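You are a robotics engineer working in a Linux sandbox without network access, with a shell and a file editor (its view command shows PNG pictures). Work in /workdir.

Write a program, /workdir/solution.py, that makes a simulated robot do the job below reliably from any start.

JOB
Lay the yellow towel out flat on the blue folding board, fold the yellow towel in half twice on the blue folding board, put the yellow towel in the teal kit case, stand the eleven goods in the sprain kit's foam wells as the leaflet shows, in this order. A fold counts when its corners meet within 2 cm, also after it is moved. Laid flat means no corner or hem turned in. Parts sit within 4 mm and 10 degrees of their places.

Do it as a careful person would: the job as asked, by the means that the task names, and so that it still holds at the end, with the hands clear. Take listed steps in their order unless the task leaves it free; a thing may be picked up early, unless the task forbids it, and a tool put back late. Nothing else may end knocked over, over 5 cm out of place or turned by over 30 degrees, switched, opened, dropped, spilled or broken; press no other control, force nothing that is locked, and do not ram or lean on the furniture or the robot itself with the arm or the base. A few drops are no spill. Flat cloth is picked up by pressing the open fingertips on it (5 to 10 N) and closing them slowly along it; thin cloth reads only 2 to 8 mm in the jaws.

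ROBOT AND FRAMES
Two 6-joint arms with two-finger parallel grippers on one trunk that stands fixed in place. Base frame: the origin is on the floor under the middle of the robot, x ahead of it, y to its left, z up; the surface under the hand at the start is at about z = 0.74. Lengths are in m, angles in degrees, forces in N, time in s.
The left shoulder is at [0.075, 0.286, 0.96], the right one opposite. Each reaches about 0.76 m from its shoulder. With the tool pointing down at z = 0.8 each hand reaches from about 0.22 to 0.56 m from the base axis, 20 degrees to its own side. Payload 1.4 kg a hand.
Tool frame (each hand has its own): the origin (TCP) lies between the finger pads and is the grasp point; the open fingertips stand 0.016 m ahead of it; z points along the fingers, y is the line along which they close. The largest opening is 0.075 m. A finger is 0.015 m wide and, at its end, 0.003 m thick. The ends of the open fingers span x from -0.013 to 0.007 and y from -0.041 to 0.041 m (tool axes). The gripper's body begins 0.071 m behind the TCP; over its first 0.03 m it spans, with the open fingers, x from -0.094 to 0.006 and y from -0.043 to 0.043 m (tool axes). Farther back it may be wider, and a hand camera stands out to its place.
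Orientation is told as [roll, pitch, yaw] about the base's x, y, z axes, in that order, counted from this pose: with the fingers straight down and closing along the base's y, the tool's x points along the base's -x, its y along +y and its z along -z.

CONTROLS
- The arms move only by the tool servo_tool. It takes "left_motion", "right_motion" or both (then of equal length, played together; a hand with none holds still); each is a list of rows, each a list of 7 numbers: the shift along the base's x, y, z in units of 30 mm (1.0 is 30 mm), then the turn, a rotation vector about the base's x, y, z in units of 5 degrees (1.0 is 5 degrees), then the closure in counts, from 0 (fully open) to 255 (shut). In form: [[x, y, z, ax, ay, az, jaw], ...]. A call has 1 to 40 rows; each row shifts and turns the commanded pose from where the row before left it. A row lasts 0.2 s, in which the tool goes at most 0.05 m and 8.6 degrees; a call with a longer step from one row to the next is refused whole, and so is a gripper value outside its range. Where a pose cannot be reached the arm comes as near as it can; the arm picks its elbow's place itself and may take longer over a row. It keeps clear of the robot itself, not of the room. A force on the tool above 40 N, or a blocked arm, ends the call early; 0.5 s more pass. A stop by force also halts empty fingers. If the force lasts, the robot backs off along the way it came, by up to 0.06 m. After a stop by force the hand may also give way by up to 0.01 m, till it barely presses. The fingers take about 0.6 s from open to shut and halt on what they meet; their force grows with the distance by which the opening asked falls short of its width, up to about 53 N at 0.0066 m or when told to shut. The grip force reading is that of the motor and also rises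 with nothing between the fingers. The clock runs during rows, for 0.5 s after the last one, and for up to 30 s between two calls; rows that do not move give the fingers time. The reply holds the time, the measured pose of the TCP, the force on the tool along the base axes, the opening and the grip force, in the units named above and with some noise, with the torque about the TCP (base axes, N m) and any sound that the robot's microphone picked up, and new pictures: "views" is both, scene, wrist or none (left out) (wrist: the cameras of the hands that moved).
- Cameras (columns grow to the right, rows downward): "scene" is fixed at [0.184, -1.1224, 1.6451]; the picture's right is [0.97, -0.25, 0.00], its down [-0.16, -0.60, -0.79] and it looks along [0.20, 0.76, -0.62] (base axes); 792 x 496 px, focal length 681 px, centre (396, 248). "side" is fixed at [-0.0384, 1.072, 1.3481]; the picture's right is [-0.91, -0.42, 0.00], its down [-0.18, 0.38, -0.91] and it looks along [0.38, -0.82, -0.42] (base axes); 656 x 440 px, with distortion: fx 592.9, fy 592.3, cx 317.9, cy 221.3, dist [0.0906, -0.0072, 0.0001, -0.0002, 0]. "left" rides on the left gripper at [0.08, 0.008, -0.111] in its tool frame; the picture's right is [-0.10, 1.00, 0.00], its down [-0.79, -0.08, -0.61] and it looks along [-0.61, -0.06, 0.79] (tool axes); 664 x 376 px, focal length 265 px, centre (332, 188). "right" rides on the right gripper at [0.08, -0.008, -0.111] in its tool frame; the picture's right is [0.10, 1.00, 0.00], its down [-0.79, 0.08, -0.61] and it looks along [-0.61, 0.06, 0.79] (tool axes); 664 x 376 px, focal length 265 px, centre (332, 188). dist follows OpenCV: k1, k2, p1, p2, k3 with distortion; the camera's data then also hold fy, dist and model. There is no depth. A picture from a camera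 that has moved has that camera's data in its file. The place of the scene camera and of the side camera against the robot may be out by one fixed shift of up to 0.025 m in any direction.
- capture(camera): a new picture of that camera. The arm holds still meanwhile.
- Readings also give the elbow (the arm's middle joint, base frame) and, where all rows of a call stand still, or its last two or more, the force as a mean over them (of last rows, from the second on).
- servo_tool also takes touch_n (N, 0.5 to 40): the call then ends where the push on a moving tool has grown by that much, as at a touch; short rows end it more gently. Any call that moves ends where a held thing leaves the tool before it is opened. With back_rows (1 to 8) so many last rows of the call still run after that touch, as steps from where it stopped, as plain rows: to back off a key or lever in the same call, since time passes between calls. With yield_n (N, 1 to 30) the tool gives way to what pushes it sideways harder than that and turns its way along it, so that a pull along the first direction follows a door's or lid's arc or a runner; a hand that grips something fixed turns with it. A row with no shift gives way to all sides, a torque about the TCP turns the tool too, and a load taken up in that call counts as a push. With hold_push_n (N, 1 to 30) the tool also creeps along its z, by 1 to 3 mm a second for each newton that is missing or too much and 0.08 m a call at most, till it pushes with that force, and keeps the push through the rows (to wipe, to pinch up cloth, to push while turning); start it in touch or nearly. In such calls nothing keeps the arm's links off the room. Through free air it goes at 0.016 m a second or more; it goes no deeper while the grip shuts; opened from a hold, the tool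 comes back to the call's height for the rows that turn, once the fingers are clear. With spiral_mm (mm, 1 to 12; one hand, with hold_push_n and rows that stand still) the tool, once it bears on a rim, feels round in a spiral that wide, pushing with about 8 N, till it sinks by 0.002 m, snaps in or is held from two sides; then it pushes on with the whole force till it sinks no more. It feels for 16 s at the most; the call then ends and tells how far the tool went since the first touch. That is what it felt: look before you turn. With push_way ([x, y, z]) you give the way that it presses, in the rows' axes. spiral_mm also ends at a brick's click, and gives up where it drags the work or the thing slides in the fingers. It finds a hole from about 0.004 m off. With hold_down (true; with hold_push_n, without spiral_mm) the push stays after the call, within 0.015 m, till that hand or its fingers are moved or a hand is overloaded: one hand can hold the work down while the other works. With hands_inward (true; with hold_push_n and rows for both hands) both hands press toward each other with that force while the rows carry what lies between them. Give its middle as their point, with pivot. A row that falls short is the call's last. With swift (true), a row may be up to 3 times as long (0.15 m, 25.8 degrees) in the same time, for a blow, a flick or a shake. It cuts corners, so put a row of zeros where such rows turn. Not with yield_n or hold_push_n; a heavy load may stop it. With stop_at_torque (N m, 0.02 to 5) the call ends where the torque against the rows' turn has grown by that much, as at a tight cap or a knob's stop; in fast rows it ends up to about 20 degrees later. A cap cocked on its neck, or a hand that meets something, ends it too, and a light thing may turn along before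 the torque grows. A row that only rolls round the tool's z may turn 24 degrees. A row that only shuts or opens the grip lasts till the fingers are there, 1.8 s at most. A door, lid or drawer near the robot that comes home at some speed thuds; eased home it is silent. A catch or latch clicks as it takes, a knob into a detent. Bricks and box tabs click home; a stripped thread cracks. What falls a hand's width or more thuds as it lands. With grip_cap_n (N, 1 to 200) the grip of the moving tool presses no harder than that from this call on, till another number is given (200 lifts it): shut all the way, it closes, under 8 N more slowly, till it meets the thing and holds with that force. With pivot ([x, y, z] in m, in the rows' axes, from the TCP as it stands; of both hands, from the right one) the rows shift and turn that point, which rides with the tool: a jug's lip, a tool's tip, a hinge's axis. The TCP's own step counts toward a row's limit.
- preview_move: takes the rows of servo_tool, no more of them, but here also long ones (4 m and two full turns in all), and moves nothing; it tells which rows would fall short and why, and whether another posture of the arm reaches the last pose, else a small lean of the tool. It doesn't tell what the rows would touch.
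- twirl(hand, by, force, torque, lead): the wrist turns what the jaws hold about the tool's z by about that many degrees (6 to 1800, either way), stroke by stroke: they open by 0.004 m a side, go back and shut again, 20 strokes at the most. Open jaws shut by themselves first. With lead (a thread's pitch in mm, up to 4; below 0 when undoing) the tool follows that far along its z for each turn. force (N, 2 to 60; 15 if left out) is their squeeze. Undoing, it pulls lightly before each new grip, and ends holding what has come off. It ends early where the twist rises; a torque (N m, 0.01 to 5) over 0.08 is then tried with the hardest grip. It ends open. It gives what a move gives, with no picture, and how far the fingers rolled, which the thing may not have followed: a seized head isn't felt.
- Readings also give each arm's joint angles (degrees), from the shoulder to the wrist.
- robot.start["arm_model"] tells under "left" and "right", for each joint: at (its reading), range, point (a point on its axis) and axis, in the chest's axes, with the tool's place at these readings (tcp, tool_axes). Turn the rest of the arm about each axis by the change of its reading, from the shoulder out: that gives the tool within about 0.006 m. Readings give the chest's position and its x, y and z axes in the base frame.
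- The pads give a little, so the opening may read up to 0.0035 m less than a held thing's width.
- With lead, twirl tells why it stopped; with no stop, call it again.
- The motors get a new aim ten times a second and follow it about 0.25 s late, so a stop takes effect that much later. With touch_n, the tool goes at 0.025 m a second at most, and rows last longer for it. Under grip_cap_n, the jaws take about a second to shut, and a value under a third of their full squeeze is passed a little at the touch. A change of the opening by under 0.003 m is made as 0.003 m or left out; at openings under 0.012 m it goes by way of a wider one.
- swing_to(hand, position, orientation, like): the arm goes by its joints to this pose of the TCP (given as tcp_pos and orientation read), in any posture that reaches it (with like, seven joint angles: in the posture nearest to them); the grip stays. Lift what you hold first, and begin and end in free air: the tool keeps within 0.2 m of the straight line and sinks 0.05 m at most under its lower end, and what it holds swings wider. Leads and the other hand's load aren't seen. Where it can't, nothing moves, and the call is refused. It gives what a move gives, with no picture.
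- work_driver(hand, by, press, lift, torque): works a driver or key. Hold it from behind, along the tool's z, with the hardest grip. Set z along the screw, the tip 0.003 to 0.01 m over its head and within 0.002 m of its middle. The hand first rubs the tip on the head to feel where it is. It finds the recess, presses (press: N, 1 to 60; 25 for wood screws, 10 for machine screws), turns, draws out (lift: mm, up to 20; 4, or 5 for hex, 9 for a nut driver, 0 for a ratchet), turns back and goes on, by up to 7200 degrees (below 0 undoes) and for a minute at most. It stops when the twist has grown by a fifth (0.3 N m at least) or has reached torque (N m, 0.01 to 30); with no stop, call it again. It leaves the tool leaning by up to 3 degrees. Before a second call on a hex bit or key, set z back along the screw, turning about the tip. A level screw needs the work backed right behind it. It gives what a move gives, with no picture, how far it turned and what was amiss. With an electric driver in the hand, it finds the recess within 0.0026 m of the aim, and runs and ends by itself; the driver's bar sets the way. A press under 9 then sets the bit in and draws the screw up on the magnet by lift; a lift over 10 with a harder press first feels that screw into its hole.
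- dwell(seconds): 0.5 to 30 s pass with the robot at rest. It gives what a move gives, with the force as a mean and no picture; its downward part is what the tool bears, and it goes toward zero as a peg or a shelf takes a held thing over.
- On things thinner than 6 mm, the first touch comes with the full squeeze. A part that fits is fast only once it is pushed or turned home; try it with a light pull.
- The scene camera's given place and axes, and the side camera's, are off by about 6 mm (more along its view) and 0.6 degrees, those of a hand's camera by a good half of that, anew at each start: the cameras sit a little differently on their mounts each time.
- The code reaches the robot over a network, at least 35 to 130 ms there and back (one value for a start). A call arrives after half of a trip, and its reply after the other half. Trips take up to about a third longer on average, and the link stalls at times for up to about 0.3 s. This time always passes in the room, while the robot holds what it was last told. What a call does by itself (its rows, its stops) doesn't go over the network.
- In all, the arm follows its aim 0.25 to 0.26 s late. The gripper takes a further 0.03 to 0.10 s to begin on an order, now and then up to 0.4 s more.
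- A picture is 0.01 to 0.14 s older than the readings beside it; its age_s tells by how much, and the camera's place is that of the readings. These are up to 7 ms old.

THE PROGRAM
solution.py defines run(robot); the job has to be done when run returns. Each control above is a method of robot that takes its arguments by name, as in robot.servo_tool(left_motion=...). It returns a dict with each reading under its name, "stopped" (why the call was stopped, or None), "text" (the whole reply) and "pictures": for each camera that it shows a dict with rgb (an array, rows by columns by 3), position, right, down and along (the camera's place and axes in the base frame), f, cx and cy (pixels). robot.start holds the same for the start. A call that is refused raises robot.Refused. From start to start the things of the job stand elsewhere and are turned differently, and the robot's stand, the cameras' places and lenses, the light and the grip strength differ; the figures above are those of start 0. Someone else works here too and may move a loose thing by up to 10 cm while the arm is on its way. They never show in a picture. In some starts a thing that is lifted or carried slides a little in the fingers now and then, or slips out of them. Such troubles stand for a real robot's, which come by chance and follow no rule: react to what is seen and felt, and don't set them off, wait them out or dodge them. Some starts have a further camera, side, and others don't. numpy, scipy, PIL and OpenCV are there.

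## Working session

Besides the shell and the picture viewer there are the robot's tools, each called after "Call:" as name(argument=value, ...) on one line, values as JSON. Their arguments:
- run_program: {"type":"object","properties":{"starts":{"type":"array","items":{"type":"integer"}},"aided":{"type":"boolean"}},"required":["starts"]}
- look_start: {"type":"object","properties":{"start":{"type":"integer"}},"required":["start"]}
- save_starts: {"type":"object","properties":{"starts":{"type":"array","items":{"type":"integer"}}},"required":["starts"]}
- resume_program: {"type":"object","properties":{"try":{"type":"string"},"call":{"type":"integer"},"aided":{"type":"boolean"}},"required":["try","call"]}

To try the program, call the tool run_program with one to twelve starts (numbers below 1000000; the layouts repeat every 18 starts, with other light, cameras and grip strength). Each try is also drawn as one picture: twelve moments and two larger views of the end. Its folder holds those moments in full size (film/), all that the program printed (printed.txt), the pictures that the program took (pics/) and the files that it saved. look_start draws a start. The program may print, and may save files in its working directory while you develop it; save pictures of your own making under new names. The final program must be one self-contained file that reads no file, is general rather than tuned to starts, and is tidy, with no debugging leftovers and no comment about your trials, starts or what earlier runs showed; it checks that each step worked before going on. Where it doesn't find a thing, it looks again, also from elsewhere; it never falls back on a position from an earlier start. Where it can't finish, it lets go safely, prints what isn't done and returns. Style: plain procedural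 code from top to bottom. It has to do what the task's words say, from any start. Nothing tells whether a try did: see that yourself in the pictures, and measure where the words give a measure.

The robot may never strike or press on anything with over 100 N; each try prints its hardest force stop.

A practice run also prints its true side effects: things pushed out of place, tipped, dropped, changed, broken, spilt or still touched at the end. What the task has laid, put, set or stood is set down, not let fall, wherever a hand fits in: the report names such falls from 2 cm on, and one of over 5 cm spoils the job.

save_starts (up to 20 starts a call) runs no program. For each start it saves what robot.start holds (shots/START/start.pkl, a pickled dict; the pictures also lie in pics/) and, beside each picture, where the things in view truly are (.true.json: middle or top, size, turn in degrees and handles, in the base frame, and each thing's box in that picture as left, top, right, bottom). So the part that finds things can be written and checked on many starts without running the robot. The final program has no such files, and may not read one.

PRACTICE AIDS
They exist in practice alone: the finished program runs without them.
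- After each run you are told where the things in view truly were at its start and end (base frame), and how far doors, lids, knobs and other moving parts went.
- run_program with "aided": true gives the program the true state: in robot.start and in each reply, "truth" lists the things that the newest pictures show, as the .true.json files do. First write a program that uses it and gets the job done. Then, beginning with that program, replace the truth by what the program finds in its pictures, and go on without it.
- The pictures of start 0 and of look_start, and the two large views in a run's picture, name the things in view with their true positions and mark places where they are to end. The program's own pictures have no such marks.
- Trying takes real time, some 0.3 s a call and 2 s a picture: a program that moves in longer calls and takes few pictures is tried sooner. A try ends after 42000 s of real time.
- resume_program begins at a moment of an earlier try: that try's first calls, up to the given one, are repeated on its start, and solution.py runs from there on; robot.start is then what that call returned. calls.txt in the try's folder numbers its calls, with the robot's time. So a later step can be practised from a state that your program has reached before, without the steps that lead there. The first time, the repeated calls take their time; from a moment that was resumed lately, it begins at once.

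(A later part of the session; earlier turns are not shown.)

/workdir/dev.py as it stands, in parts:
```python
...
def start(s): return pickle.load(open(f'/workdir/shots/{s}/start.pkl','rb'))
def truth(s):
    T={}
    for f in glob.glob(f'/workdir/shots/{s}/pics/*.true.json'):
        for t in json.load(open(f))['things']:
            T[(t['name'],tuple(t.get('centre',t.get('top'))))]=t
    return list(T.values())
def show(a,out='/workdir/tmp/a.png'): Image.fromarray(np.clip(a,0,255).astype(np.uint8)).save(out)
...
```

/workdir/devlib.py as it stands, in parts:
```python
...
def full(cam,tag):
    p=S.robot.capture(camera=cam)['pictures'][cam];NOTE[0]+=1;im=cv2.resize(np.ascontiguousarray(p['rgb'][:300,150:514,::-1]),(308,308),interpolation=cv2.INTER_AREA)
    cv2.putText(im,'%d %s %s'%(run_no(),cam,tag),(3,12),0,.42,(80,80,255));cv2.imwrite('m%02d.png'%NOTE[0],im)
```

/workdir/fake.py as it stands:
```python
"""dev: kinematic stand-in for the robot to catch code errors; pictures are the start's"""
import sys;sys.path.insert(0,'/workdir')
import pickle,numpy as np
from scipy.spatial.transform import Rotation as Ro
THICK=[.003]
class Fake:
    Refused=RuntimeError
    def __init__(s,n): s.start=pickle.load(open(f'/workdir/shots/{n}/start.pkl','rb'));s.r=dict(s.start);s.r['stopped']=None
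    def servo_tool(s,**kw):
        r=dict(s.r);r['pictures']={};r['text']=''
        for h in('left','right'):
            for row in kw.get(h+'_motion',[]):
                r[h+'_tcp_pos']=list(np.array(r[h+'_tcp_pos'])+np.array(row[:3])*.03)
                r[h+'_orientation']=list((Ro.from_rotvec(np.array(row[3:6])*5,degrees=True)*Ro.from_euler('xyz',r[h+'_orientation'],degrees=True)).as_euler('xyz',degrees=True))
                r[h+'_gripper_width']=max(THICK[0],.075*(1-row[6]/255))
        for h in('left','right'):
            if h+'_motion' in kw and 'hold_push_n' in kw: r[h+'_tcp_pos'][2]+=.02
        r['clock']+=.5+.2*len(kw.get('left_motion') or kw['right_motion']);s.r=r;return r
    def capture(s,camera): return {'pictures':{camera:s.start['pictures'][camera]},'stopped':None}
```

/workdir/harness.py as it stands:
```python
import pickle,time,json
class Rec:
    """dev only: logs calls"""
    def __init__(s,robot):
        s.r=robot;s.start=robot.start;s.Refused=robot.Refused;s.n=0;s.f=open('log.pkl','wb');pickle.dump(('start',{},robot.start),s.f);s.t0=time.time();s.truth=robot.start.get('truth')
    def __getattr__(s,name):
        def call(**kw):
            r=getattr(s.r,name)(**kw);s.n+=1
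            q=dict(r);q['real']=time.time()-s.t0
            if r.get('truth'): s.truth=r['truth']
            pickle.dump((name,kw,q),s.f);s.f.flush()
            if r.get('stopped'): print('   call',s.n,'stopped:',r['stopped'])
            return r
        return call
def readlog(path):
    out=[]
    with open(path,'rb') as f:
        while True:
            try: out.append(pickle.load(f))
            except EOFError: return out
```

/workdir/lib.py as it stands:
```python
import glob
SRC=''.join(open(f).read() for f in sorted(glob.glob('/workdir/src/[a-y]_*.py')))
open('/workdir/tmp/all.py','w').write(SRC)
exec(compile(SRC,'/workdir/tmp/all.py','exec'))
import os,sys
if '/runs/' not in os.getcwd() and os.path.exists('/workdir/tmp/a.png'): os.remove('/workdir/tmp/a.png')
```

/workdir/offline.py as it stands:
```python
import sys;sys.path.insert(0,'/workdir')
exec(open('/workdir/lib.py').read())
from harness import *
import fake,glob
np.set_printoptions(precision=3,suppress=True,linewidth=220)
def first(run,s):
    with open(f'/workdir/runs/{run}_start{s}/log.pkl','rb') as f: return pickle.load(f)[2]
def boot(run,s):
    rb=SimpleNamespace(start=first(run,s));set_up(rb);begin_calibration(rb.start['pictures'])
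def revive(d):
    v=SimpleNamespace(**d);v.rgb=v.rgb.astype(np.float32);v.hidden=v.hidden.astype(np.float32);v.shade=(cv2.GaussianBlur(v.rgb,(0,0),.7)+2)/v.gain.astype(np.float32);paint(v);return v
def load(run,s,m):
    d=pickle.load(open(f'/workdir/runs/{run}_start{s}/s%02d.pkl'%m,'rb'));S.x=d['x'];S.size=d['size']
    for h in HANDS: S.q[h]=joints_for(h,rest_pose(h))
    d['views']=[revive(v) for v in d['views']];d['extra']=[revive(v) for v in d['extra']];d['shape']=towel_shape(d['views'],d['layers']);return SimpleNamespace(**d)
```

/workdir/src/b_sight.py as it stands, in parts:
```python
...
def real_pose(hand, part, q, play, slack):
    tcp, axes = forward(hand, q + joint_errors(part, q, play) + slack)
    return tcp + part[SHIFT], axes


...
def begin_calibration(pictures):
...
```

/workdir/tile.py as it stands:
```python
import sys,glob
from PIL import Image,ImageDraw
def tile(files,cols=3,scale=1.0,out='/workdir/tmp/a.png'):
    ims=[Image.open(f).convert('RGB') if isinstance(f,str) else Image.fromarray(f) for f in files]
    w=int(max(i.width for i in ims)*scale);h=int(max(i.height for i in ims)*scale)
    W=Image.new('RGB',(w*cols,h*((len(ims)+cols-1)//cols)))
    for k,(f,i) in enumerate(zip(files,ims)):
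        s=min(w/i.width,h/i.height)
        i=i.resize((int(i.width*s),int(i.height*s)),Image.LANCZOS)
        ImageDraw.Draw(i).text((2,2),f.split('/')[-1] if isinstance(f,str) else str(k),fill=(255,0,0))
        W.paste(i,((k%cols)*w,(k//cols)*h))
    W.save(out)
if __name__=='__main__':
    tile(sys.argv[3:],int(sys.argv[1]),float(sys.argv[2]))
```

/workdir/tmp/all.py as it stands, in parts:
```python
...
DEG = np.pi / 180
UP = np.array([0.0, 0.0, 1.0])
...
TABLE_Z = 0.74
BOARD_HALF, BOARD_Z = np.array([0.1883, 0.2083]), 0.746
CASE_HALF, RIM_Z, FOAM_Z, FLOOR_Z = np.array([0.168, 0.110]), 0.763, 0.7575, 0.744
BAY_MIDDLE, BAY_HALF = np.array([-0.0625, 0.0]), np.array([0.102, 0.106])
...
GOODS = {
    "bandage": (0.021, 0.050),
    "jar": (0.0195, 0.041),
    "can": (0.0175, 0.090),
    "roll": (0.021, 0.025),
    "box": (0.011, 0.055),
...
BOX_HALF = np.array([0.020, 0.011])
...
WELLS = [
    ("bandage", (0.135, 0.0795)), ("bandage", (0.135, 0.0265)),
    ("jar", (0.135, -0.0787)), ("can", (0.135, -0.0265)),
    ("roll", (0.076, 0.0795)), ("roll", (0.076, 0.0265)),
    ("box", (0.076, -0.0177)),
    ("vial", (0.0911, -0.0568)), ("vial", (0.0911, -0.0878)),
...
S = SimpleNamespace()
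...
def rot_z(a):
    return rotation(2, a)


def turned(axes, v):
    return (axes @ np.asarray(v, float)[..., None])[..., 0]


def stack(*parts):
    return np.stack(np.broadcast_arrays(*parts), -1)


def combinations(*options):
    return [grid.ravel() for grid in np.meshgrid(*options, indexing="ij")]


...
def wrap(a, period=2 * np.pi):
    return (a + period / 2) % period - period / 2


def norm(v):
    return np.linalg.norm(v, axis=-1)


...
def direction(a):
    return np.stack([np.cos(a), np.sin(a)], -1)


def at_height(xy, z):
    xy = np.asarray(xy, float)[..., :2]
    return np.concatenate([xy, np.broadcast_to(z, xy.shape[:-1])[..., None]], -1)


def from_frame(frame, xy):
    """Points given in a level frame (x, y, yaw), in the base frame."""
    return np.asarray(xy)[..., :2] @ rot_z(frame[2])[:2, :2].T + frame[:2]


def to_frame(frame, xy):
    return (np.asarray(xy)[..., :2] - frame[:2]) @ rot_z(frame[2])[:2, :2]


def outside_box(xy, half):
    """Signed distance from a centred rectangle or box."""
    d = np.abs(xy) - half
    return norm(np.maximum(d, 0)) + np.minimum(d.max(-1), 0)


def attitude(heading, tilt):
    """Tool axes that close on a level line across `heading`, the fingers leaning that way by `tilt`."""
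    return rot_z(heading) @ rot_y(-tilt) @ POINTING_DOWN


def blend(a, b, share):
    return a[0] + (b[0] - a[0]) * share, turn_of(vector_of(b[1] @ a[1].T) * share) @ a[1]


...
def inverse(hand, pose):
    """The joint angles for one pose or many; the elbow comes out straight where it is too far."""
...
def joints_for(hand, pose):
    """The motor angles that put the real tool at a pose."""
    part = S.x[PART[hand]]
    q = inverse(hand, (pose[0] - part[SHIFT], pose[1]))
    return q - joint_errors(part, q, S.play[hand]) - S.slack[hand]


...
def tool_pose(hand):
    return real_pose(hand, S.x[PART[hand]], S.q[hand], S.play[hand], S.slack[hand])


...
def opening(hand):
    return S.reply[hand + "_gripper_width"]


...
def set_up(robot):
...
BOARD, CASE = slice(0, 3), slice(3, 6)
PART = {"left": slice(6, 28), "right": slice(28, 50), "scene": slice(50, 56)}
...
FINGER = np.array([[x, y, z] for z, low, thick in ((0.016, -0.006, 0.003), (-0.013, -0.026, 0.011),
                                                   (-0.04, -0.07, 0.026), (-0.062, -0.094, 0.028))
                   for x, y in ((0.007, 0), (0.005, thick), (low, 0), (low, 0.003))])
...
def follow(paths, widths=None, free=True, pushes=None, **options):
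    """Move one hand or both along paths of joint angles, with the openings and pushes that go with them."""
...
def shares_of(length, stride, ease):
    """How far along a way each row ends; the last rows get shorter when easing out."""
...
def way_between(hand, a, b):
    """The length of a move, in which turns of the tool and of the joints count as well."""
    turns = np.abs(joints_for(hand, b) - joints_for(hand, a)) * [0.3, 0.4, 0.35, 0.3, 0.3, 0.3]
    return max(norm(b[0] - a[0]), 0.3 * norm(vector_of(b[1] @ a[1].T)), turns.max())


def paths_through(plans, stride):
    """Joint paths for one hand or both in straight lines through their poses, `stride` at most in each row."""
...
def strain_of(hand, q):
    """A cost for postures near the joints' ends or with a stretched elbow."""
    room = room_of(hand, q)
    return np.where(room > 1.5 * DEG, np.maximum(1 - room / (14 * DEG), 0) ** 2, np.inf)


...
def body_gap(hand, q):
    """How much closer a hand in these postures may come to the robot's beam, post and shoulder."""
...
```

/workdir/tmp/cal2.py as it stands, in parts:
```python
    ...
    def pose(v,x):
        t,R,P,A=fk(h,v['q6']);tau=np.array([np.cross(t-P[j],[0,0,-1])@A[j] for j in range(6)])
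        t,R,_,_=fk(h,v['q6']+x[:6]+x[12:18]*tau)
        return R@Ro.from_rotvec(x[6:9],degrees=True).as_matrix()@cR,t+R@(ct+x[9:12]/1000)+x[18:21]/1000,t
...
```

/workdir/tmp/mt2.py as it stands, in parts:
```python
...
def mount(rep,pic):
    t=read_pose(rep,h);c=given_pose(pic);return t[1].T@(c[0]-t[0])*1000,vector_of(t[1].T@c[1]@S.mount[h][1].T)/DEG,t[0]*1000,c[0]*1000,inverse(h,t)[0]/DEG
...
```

View /workdir/tmp/a.png

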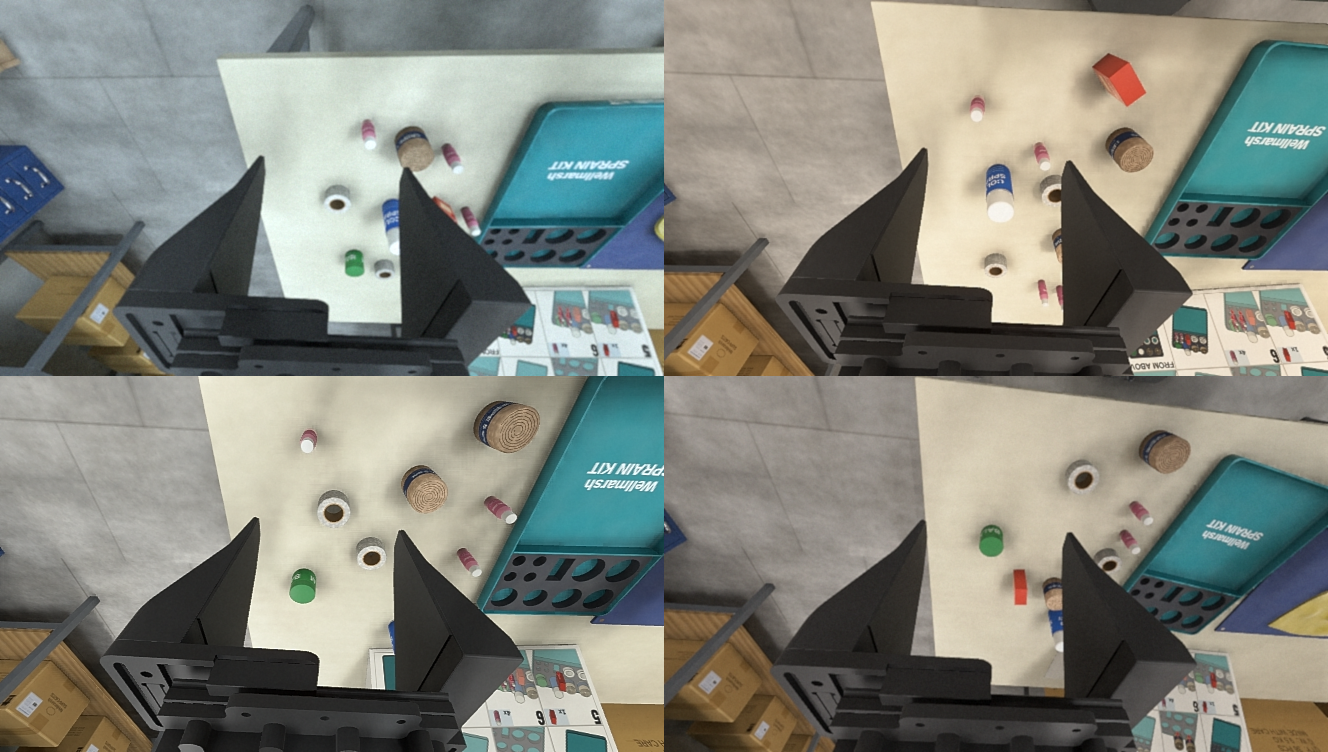

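```bash
cd /workdir && cat > src/g_goods.py <<'E'


# --------------------------------------------------------------------------------------- planning a grip
# A good has a kind, a foot (the middle of its underside) and axes, of which z runs from its foot to its top.
# A hold is the tool's pose in these axes.

PAD = np.array([0.001, 0.0, 0.010])
TOWEL_TOP = 0.78
GRIP_DEPTH = {"bandage": 0.016, "jar": 0.013, "can": 0.022, "roll": 0.004, "box": 0.017, "vial": 0.015}
HEADINGS, TILTS = np.arange(0, 360, 7.5) * DEG, np.arange(-40, 71, 2.5) * DEG


def half_size(kind):
    radius, height = GOODS[kind]
    return np.r_[BOX_HALF if kind == "box" else (radius, radius), height / 2]


def distance_to(good, points):
    half = half_size(good.kind)
    local = (points - good.foot) @ good.axes - half * UP
    if good.kind == "box":
        return outside_box(local, half)
    return outside_box(stack(norm(local[..., :2]), local[..., 2]), half[1:])


def finger_points(width):
    """Points all over the two fingers, in the tool's axes."""
    rings = FINGER.reshape(4, 4, 3)[:, [0, 1, 3, 2]]
    levels = np.array([0, 0.25, 0.5, 0.75, 1, 1.33, 1.67, 2, 2.5, 3])
    rings = np.stack([ndimage.map_coordinates(rings[:, i, j], [levels], order=1) for i in range(4) for j in range(3)], 1)
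    rings = rings.reshape(-1, 4, 3)
    between = [rings[:, 1] + share * (rings[:, 2] - rings[:, 1]) for share in (0.25, 0.5, 0.75)]
    points = np.vstack([*rings[:, :3].transpose(1, 0, 2), *between]) + [0, width / 2, 0]
    return np.vstack([points, points * [1, -1, 1]])


def body_points(hand):
    """Points on the underside of a hand's body and round its camera, in the tool's axes."""
    palm = stack(*combinations(np.linspace(-0.094, 0.006, 6), np.linspace(-0.045, 0.045, 6), [-0.06]))
    back = stack(*combinations([0.006], np.linspace(-0.045, 0.045, 6), [-0.08, -0.1, -0.13, -0.16]))
    camera = S.mount[hand][0] + stack(*combinations(*[(-0.012, 0.012)] * 3))
    return np.vstack([palm, back, camera, S.mount[hand][0] - np.outer([0.03, 0.05], [1, 0, 0])])


def ground_under(points):
    """The height of the table, the board, the case or the towel in it."""
    local = to_frame(S.x[CASE], points)
    outside = outside_box(local, CASE_HALF)
    ground = np.where(outside_box(to_frame(S.x[BOARD], points), BOARD_HALF) < 0.003, BOARD_Z, TABLE_Z)
    ground = np.where(outside < 0.003, np.where(outside > -0.007, RIM_Z, FOAM_Z), ground)
    return np.where(outside_box(local - BAY_MIDDLE, BAY_HALF) < -0.015, TOWEL_TOP, ground)


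def clearance(points, but):
    """The least distance from each set of points to the goods but one, and that to the ground and the leaflet."""
    near = [good for good in S.goods if good is not but and norm(points[..., :2] - good.foot[:2]).min() < 0.12]
    goods = np.min([np.full(points.shape[:-2], 0.05)] + [distance_to(good, points).min(-1) for good in near], 0)
    ahead = S.x[BOARD][0] + BOARD_HALF[0] + 0.02 + 0.35 * (points[..., 2] - TABLE_Z) - points[..., 0]
    ahead = np.maximum(ahead, S.x[CASE][1] - 0.2 - points[..., 1])
    return goods, np.minimum(points[..., 2] - ground_under(points), ahead).min(-1)


def holds_on(kind, depth):
    """The tool's poses in a good's axes for each tilt and each heading that its shape allows."""
    headings = np.arange(4) * np.pi / 2 if kind == "box" else HEADINGS
    axes = attitude(headings, TILTS[:, None])
    return (GOODS[kind][1] - depth) * UP - axes @ PAD, axes


def width_of(kind, axes):
    """How wide a good is between the fingers."""
    return 2 * np.abs(axes[..., :2, 1]) @ BOX_HALF if kind == "box" else np.full(axes.shape[:-2], 2 * GOODS[kind][0])


def pose_at(place, hold):
    return place.foot + turned(place.axes, hold[0]), place.axes @ hold[1]


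def hold_costs(good, place, holds, gap, wanted):
    """What it costs to have each of the holds on a good at a place, with the fingers `gap` from its sides."""
    places, axes = pose_at(place, holds)
    q = joints_for("right", (places, axes))
    above = joints_for("right", (places + 0.09 * UP, axes))
    cost = 2 * np.maximum(strain_of("right", q), 0.5 * strain_of("right", above))
    cost[(np.minimum(body_gap("right", q), body_gap("right", above)) < 0) | (np.abs(axes[..., 2, 1]) > 0.1)] = np.inf
    widths = width_of(good.kind, holds[1])
    for width in np.unique(widths.round(3)):
        pick = np.isfinite(cost) & (widths.round(3) == width)
        for points, air in ((finger_points(width + 2 * gap), 0.0), (body_points("right"), 0.006)):
            if pick.any():
                beside, under = clearance(places[pick, None] + points @ axes[pick].transpose(0, 2, 1), good)
                beside, under = beside - air, under - air
                extra = 3 * np.maximum(1 - beside / wanted, 0) ** 2 + np.clip(1 - under / (air + 0.001), 0, 1) ** 2
                cost[pick] += np.where((beside > 0) & (under > -0.005 * (air == 0)), extra, np.inf)
    return cost


def well_place(index):
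    return SimpleNamespace(foot=at_height(from_frame(S.x[CASE], WELLS[index][1]), FLOOR_Z), axes=rot_z(S.x[CASE][2]))
E
cat > gooddev.py <<'E'
def true_goods(T):
    G=[]
    for t in T:
        k=t['name'].split()[-1]
        if k in GOODS:
            G.append(SimpleNamespace(kind=k,foot=np.array(t['centre'])-GOODS[k][1]/2*UP,axes=rot_z((t['yaw']+90)*DEG),tilt=t['tilt']))
    return G
E
cat > tmp/feas.py <<'E'
import sys,time;sys.path.insert(0,'/workdir')
exec(open('/workdir/lib.py').read());exec(open('/workdir/gooddev.py').read())
import dev
for s in range(18):
    st=dev.start(s);set_up(SimpleNamespace(start=st));begin_calibration(st['pictures']);S.goods=true_goods(dev.truth(s));out=[];t0=time.time()
    for i,(k,_) in enumerate(WELLS):
        H=holds_on(k,GRIP_DEPTH[k]);best=None
        for g in S.goods:
            if g.kind==k and not hasattr(g,'well'):
                a=hold_costs(g,g,H,.006,.008);b=hold_costs(g,well_place(i),H,.002,.004)
                if k=='box': c=np.minimum(a+b,a+np.roll(b,2,1)).min(1)
                else: c=a.min(1)+b.min(1)
                c=c+((TILTS-20*DEG)/(40*DEG))**2;j=c.argmin()
                rng=lambda x:(lambda t:'%d..%d'%(t.min(),t.max()) if len(t) else '-')(TILTS[np.isfinite(x.min(1))]/DEG)
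                r=(c[j],'%s%d:%.1f'%(k[:2],TILTS[j]/DEG,c[j]) if c[j]<4 else '[%s %s|%s c%.1f]'%(k[:2],rng(a),rng(b),c[j]),g)
                if best is None or r[0]<best[0]: best=r
        out.append(best[1]);g=best[2];g.well=i;p=well_place(i);g.foot,g.axes=p.foot,p.axes
    print(s,' '.join(out),'%.0fs'%(time.time()-t0))
E
python3 tmp/feas.py
```

```text
0 ba37:0.2 ba37:0.2 ja37:0.2 ca32:0.1 ro25:1.0 ro42:1.3 bo20:0.0 vi22:0.0 vi20:0.0 vi20:0.0 vi27:0.0 8s
1 ba27:0.0 ba25:0.0 ja20:0.0 ca25:0.0 ro0:0.3 ro5:0.1 bo42:0.8 vi20:0.0 vi32:0.1 vi59:2.1 vi37:3.0 10s
2 ba47:0.5 ba40:0.3 ja32:0.1 ca35:0.2 ro37:1.2 ro29:1.1 bo29:0.1 vi22:0.0 vi20:0.0 vi20:0.0 vi20:0.0 10s
3 ba32:0.1 [ba -|-40..62 cinf] ja20:0.0 ca22:0.0 ro22:1.0 ro5:0.3 bo20:0.0 vi20:0.0 vi20:0.0 vi20:0.0 vi20:0.0 11s
4 ba25:0.0 ba20:0.0 ja22:0.0 ca20:0.0 ro5:0.2 ro25:1.0 bo-14:1.4 vi20:0.0 vi20:0.0 vi35:0.1 vi47:0.5 10s
5 ba22:0.0 ba20:0.0 ja20:0.0 ca20:0.0 ro5:0.1 ro5:0.1 bo42:0.3 vi20:0.0 vi20:0.0 vi25:0.0 [vi -|-40..62 cinf] 15s
6 ba50:0.9 ba47:0.5 ja37:0.2 ca42:0.4 ro37:1.4 ro35:1.1 bo45:0.5 vi29:0.1 vi29:0.1 vi25:0.0 vi22:0.0 9s
7 ba35:0.2 ba29:0.1 ja20:0.0 ca25:0.0 ro27:1.0 ro-5:0.6 bo40:0.2 vi20:0.0 vi20:0.0 vi20:0.0 [vi -|-40..62 cinf] 13s
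8 ba20:0.0 ba17:0.0 ja20:0.0 ca27:0.1 ro5:0.1 ro5:0.1 bo20:0.0 vi20:0.0 vi20:0.0 vi20:0.0 vi20:0.0 15s
9 ba35:0.1 ba29:0.1 ja22:0.0 ca40:0.3 ro22:1.0 ro25:1.0 bo47:1.5 vi20:0.0 vi20:0.0 vi45:0.4 [vi -|-40..62 cinf] 9s
10 ba50:0.7 ba55:1.7 ja35:0.1 ca42:0.3 ro37:1.4 ro35:1.1 bo32:0.1 vi27:0.1 vi25:0.0 vi25:0.0 vi27:0.0 5s
11 ba32:0.1 ba14:0.1 ja20:0.0 ca20:0.0 ro5:0.2 ro5:0.1 bo20:0.0 vi20:0.0 vi20:0.0 vi20:0.0 vi20:0.0 11s
12 ba32:0.1 ba27:0.0 ja20:0.0 ca25:0.0 ro22:1.0 ro2:0.3 bo20:0.0 vi20:0.0 vi20:0.0 vi20:0.0 vi40:0.3 11s
13 ba40:0.3 ba35:0.1 ja29:0.1 ca35:0.1 ro27:1.0 ro22:1.0 [bo -|-40..47 cinf] vi22:0.0 vi20:0.0 vi20:0.0 vi37:0.2 7s
14 ba45:0.4 ba37:0.2 ja27:0.0 ca35:0.2 ro35:1.2 ro27:1.0 bo27:0.0 vi22:0.0 vi20:0.0 vi20:0.0 vi20:0.0 9s
15 ba32:0.1 ba27:0.0 ja20:0.0 ca42:0.4 ro22:1.0 ro25:1.0 bo45:0.9 vi20:0.0 vi20:0.0 vi20:0.0 [vi -|-40..62 cinf] 10s
16 ba32:0.1 ba27:0.0 ja27:0.1 ca42:0.3 ro22:1.0 ro0:0.3 bo22:0.0 vi20:0.0 vi20:0.0 vi40:0.3 vi37:1.4 11s
17 ba42:0.3 ba35:0.2 ja25:0.0 ca32:0.1 ro32:1.1 [ro 50..55|-25..47 cinf] bo22:0.0 vi20:0.0 vi20:0.0 vi27:0.0 vi37:1.2 8s
```

```bash
cd /workdir && python3 -c "
from dev import *
show(np.vstack([np.hstack([cv2.resize(start(s)['pictures']['scene']['rgb'],None,fx=.8,fy=.8,interpolation=cv2.INTER_AREA) for s in r]) for r in((7,9,1),(13,3,15))]))
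for s in(3,5,7,9,13,15,17,1,4,16): print(s,[(t['name'].split()[-1],t.get('centre',t.get('top'))[:2]) for t in truth(s) if t['name'].split()[-1] in ('vial','board')+(('bandage',) if s==3 else ('box',) if s==13 else ('roll',) if s==17 else ())])
"
```

```text
3 [('board', [0.355, 0.35]), ('bandage', [0.177, -0.277]), ('bandage', [0.466, -0.339]), ('vial', [0.319, -0.212]), ('vial', [0.515, -0.24]), ('vial', [0.556, -0.28]), ('vial', [0.399, -0.372])]
5 [('board', [0.405, 0.2]), ('vial', [0.255, -0.459]), ('vial', [0.497, -0.354]), ('vial', [0.583, -0.271]), ('vial', [0.632, -0.263])]
7 [('board', [0.355, 0.35]), ('vial', [0.294, -0.134]), ('vial', [0.59, -0.059]), ('vial', [0.511, -0.291]), ('vial', [0.512, -0.169])]
9 [('board', [0.455, 0.3]), ('vial', [0.688, -0.06]), ('vial', [0.564, -0.257]), ('vial', [0.656, -0.126]), ('vial', [0.526, -0.397])]
13 [('board', [0.455, 0.25]), ('box', [0.773, -0.393]), ('vial', [0.548, -0.252]), ('vial', [0.411, -0.426]), ('vial', [0.64, -0.323]), ('vial', [0.476, -0.298])]
15 [('board', [0.355, 0.3]), ('vial', [0.398, -0.203]), ('vial', [0.467, -0.367]), ('vial', [0.373, -0.437]), ('vial', [0.187, -0.257])]
17 [('board', [0.405, 0.35]), ('roll', [0.671, -0.23]), ('roll', [0.422, -0.177]), ('vial', [0.313, -0.285]), ('vial', [0.593, -0.305]), ('vial', [0.613, -0.059]), ('vial', [0.353, -0.295])]
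1 [('board', [0.405, 0.25]), ('vial', [0.619, -0.125]), ('vial', [0.704, -0.347]), ('vial', [0.548, -0.377]), ('vial', [0.604, -0.246])]
4 [('board', [0.405, 0.25]), ('vial', [0.337, -0.406]), ('vial', [0.277, -0.49]), ('vial', [0.662, -0.318]), ('vial', [0.643, -0.359])]
16 [('board', [0.405, 0.25]), ('vial', [0.282, -0.282]), ('vial', [0.616, -0.149]), ('vial', [0.349, -0.273]), ('vial', [0.617, -0.281])]
```

View /workdir/tmp/a.png

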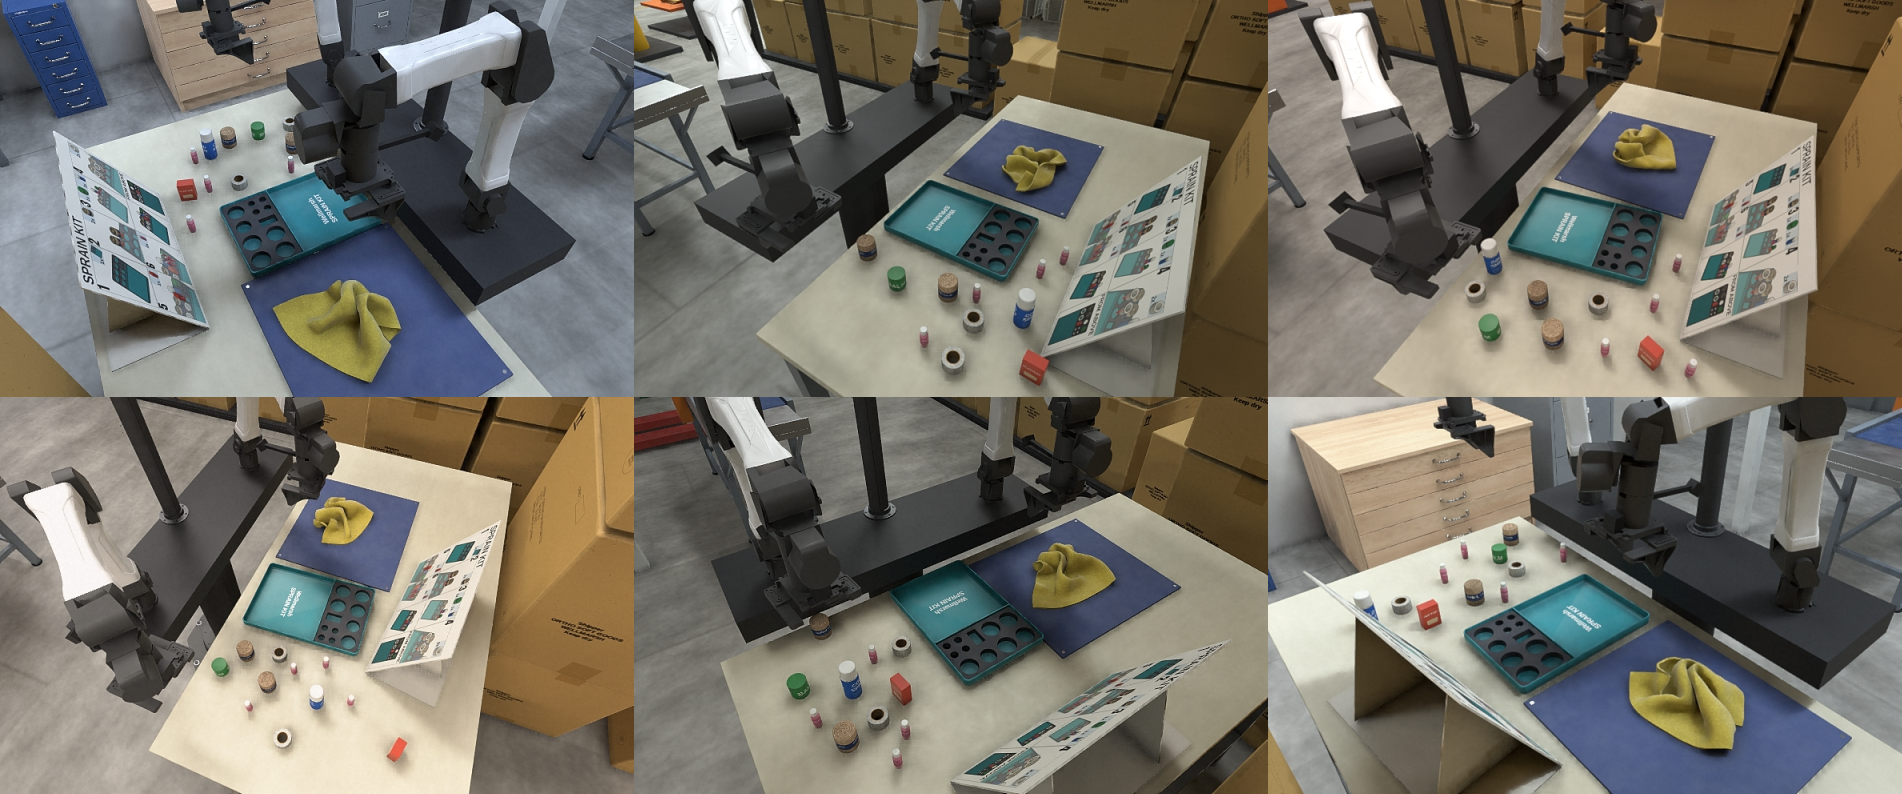

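```bash
cd /workdir && cat > tmp/q.py <<'E'
exec(open('/workdir/offline.py').read())
boot('021',2)
S.x[PART['right']]=0
for t in (30,40,45,50,55,60,65,70):
    o=[]
    for bend in(23,15,8):
        r=np.arange(.4,.85,.002);ax=attitude(0,t*DEG);q=inverse('right',(stack(.06+r,-.3,.78)-ax@PAD,np.tile(ax,(len(r),1,1))));o.append(r[q[:,2]-STRAIGHT>bend*DEG].max())
    print(t,np.array(o))
L=readlog('runs/021_start2/log.pkl')
for i,(n,kw,r) in enumerate(L):
    if 'blocked' in (r.get('stopped') or ''):
        for j in(i-1,i):
            rr=L[j][2];print(j,rr['right_joint angles'],rr['right_tcp_pos'],rr['right_orientation'],rr['right_force'],rr['clock'])
        print(np.array(kw['right_motion']).round(2));print(r['text'][:500]);break
E
python3 tmp/q.py
```

```text
30 [0.608 0.614 0.616]
40 [0.65  0.656 0.658]
45 [0.67  0.676 0.678]
50 [0.688 0.694 0.696]
55 [0.704 0.71  0.714]
60 [0.718 0.724 0.728]
65 [0.732 0.738 0.74 ]
70 [0.742 0.748 0.752]
23 [57.4, 74.1, 0.0, 47.6, 4.3, 81.4, 2.9] [0.4037, 0.2883, 0.7794] [12.5, -53.5, 52.6] [-1.5, -2.5, 9.3] 53.7
24 [58.8, 71.3, 0.0, 46.3, 9.2, 82.2, 3.8] [0.3898, 0.2947, 0.8064] [12.8, -52.5, 52.6] [0.2, -0.1, 0.2] 56.0
[[  0.13   0.46   1.2    0.62  -0.35  -0.03 255.  ]
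 [  0.13   0.46   1.2    0.62  -0.35  -0.03 255.  ]
 [  0.13   0.46   1.2    0.62  -0.35  -0.03 255.  ]
 [ -0.16   0.1    0.47   0.01   0.01   0.   255.  ]
 [ -0.07   0.04   0.19   0.     0.     0.   255.  ]
 [ -0.02   0.01   0.06   0.     0.     0.   255.  ]]
clock: 56.0
left_tcp_pos: [0.3658, 0.5602, 0.7853]
left_orientation: [5.7, -9.1, -1.2]
left_force: [0.0, 0.1, 0.0]
left_moment: [-0.06, -0.01, 0.0]
left_gripper_width: 0.0028
left_finger_force: 55.8
left_joint angles: [-37.0, 37.7, 0.0, 99.9, 31.8, 88.9, -37.6]
left_elbow: [0.2049, 0.4091, 1.1691]
right_tcp_pos: [0.3898, 0.2947, 0.8064]
right_orientation: [12.8, -52.5, 52.6]
right_force: [0.2, -0.1, 0.2]
right_moment: [0.01, 0.0, 0.01]
right_gripper_width: 0.0037
right_finger_force: 55.7
right_j
```

```bash
cd /workdir && python3 - <<'E'
import re
t=open('src/g_goods.py').read()
t=t.replace('''def clearance(points, but):
    """The least distance from each set of points to the goods but one, and that to the ground and the leaflet."""
    near = [good for good in S.goods if good is not but and norm(points[..., :2] - good.foot[:2]).min() < 0.12]
    goods = np.min([np.full(points.shape[:-2], 0.05)] + [distance_to(good, points).min(-1) for good in near], 0)
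    ahead = S.x[BOARD][0] + BOARD_HALF[0] + 0.02 + 0.35 * (points[..., 2] - TABLE_Z) - points[..., 0]
    ahead = np.maximum(ahead, S.x[CASE][1] - 0.2 - points[..., 1])
''','''def clearance(points, but=None):
    """The least distance from each set of points to the goods but one, and that to the ground and the leaflet."""
    near = [good for good in S.goods if good is not but and norm(points[..., :2] - good.foot[:2]).min() < 0.12]
    goods = np.min([np.full(points.shape[:-2], 0.05)] + [distance_to(good, points).min(-1) for good in near], 0)
    ahead = S.farthest + 0.35 * (points[..., 2] - TABLE_Z) - points[..., 0]
''')
t+='''

def plan_move(good, places):
    """The cheapest way to move a good to one of some places: its cost, the place and the holds at both ends."""
    best = SimpleNamespace(cost=np.inf)
    for depth, extra in ((GRIP_DEPTH[good.kind], 0), (0.4 * GRIP_DEPTH[good.kind], 1.5)):
        if best.cost < extra:
            break
        holds = holds_on(good.kind, depth)
        taking = hold_costs(good, good, holds, 0.006, 0.008) + extra + ((TILTS[:, None] - 20 * DEG) / (40 * DEG)) ** 2
        for place in places:
            setting = hold_costs(good, place, holds, 0.002, 0.004)
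            turns = np.arange(setting.shape[1])
            pairs = taking[:, :, None] + setting[:, None] + 0.002 * np.abs(wrap(turns - turns[:, None], len(turns)))
            if good.kind == "box":
                pairs[:, (turns - turns[:, None]) % 2 == 1] = np.inf
            tilt, first, second = np.unravel_index(pairs.argmin(), pairs.shape)
            if pairs.min() < best.cost:
                take, leave = ((holds[0][tilt, i], holds[1][tilt, i]) for i in (first, second))
                best = SimpleNamespace(cost=pairs.min(), good=good, place=place, take=take, leave=leave)
    return best


# ------------------------------------------------------------------------------------- handling the goods

def outline_points(kind):
    """Points round a good's foot and top, in its axes."""
    half = half_size(kind)
    around = direction(np.arange(8) * np.pi / 4)
    around = (np.sign(around.round(3)) if kind == "box" else around) * half[:2]
    return np.vstack([at_height(around, 0.0), at_height(around, 2 * half[2])])


def drive(paths, width=None, **options):
    """Take the right hand along a path of joint angles, going on where the robot stops it without need."""
    for _ in range(3):
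        if follow({"right": paths}, None if width is None else {"right": width}, **options):
            return True
        if "blocked" not in (S.reply["stopped"] or ""):
            break
        paths = paths[norm(np.array(paths) - S.q["right"]).argmin():]
    return False


def cross_over(pose, width, good=None, hold=None):
    """Take the right hand to a pose: straight up, over all that stands in the way, and straight down."""
    now = tool_pose("right")
    points = [finger_points(max(width, opening("right"))), body_points("right")]
    points = np.vstack(points + ([(outline_points(good.kind) - hold[0]) @ hold[1]] if good else []))
    for height in np.arange(0, 0.25, 0.012) + min(now[0][2], pose[0][2]):
        ends = [(at_height(place, max(place[2], height)), axes) for place, axes in (now, pose)]
        first, last = (joints_for("right", end) for end in ends)
        across = first + (last - first) * shares_of(way_between("right", *ends), 0.035, False)[:, None]
        fine = np.linspace(first, last, 3 * len(across) + 1)
        places, axes = real_pose("right", S.x[PART["right"]], fine, S.play["right"], S.slack["right"])
        gaps = np.minimum(*clearance(places[:, None] + points @ axes.transpose(0, 2, 1), good))
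        if gaps.min() > 0.015 and body_gap("right", fine).min() > min(body_gap("right", fine[[0, -1]]).min(), 0.01) - 1e-3:
            break
    rise = paths_through({"right": [ends[0]]}, 0.025)["right"]
    sink = [joints_for("right", blend(ends[1], pose, share)) for share in shares_of(way_between("right", ends[1], pose), 0.025, True)]
    path = rise + list(across) + sink
    return drive(path, np.where(np.arange(len(path)) < len(rise), S.jaw["right"], width))
'''
open('src/g_goods.py','w').write(t)
E
cat > tmp/feas.py <<'E'
import sys,time;sys.path.insert(0,'/workdir')
exec(open('/workdir/lib.py').read());exec(open('/workdir/gooddev.py').read())
import dev
for s in map(int,sys.argv[1:]):
    st=dev.start(s);set_up(SimpleNamespace(start=st));begin_calibration(st['pictures']);S.goods=true_goods(dev.truth(s));out=[];t0=time.time()
    for i,(k,_) in enumerate(WELLS):
        P=[]
        for g in S.goods:
            if g.kind==k and not hasattr(g,'well'):
                S.farthest=max(S.x[BOARD][0]+BOARD_HALF[0]+.02,g.foot[0]+.03);P.append(plan_move(g,[well_place(i)]));P[-1].good=g
        p=min(P,key=lambda p:p.cost);g=p.good
        out.append('%s%d:%.1f'%(k[:2],np.arccos(-p.take[1][2,2])/DEG,p.cost) if p.cost<99 else '[%s %s]'%(k,g.foot));g.well=i;p=well_place(i);g.foot,g.axes=p.foot,p.axes
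    print(s,' '.join(out),'%.0fs'%(time.time()-t0))
E
python3 tmp/feas.py 3 5 7 9 13 15 17 1
```

```text
3 ba32:0.1 [bandage [ 0.177 -0.277  0.74 ]] ja19:0.0 ca22:0.0 ro22:1.0 ro4:0.3 bo19:0.0 vi19:0.0 vi19:0.0 vi19:0.0 vi22:0.0 13s
5 ba22:0.0 ba19:0.0 ja19:0.0 ca19:0.0 ro4:0.1 ro4:0.1 bo42:0.3 vi19:0.0 vi19:0.0 vi25:0.0 vi32:0.1 14s
7 ba35:0.2 ba29:0.1 ja19:0.0 ca25:0.0 ro27:1.0 ro4:0.6 bo27:0.0 vi19:0.0 vi19:0.0 vi19:0.0 vi35:0.2 13s
9 ba35:0.1 ba29:0.1 ja22:0.0 ca40:0.3 ro25:1.0 ro2:0.8 bo47:1.5 vi19:0.0 vi22:0.0 vi45:0.5 vi59:1.5 12s
13 ba40:0.3 ba35:0.1 ja29:0.1 ca35:0.1 ro27:1.0 ro22:1.0 [box [ 0.773  -0.393   0.7395]] vi22:0.0 vi19:0.0 vi19:0.0 vi37:0.2 10s
15 ba32:0.1 ba27:0.1 ja19:0.0 ca42:0.4 ro22:1.0 ro25:1.0 bo22:0.0 vi19:0.0 vi19:0.0 vi19:0.0 [vial [ 0.187 -0.257  0.74 ]] 14s
17 ba42:0.3 ba35:0.2 ja25:0.0 ca32:0.1 ro32:1.1 ro42:1.4 bo22:0.0 vi19:0.0 vi19:0.0 vi27:0.1 vi45:0.4 8s
1 ba27:0.0 ba25:0.0 ja22:0.0 ca25:0.0 ro0:0.3 ro4:0.1 bo37:0.2 vi22:0.0 vi29:0.1 vi35:0.3 vi50:0.7 11s
```

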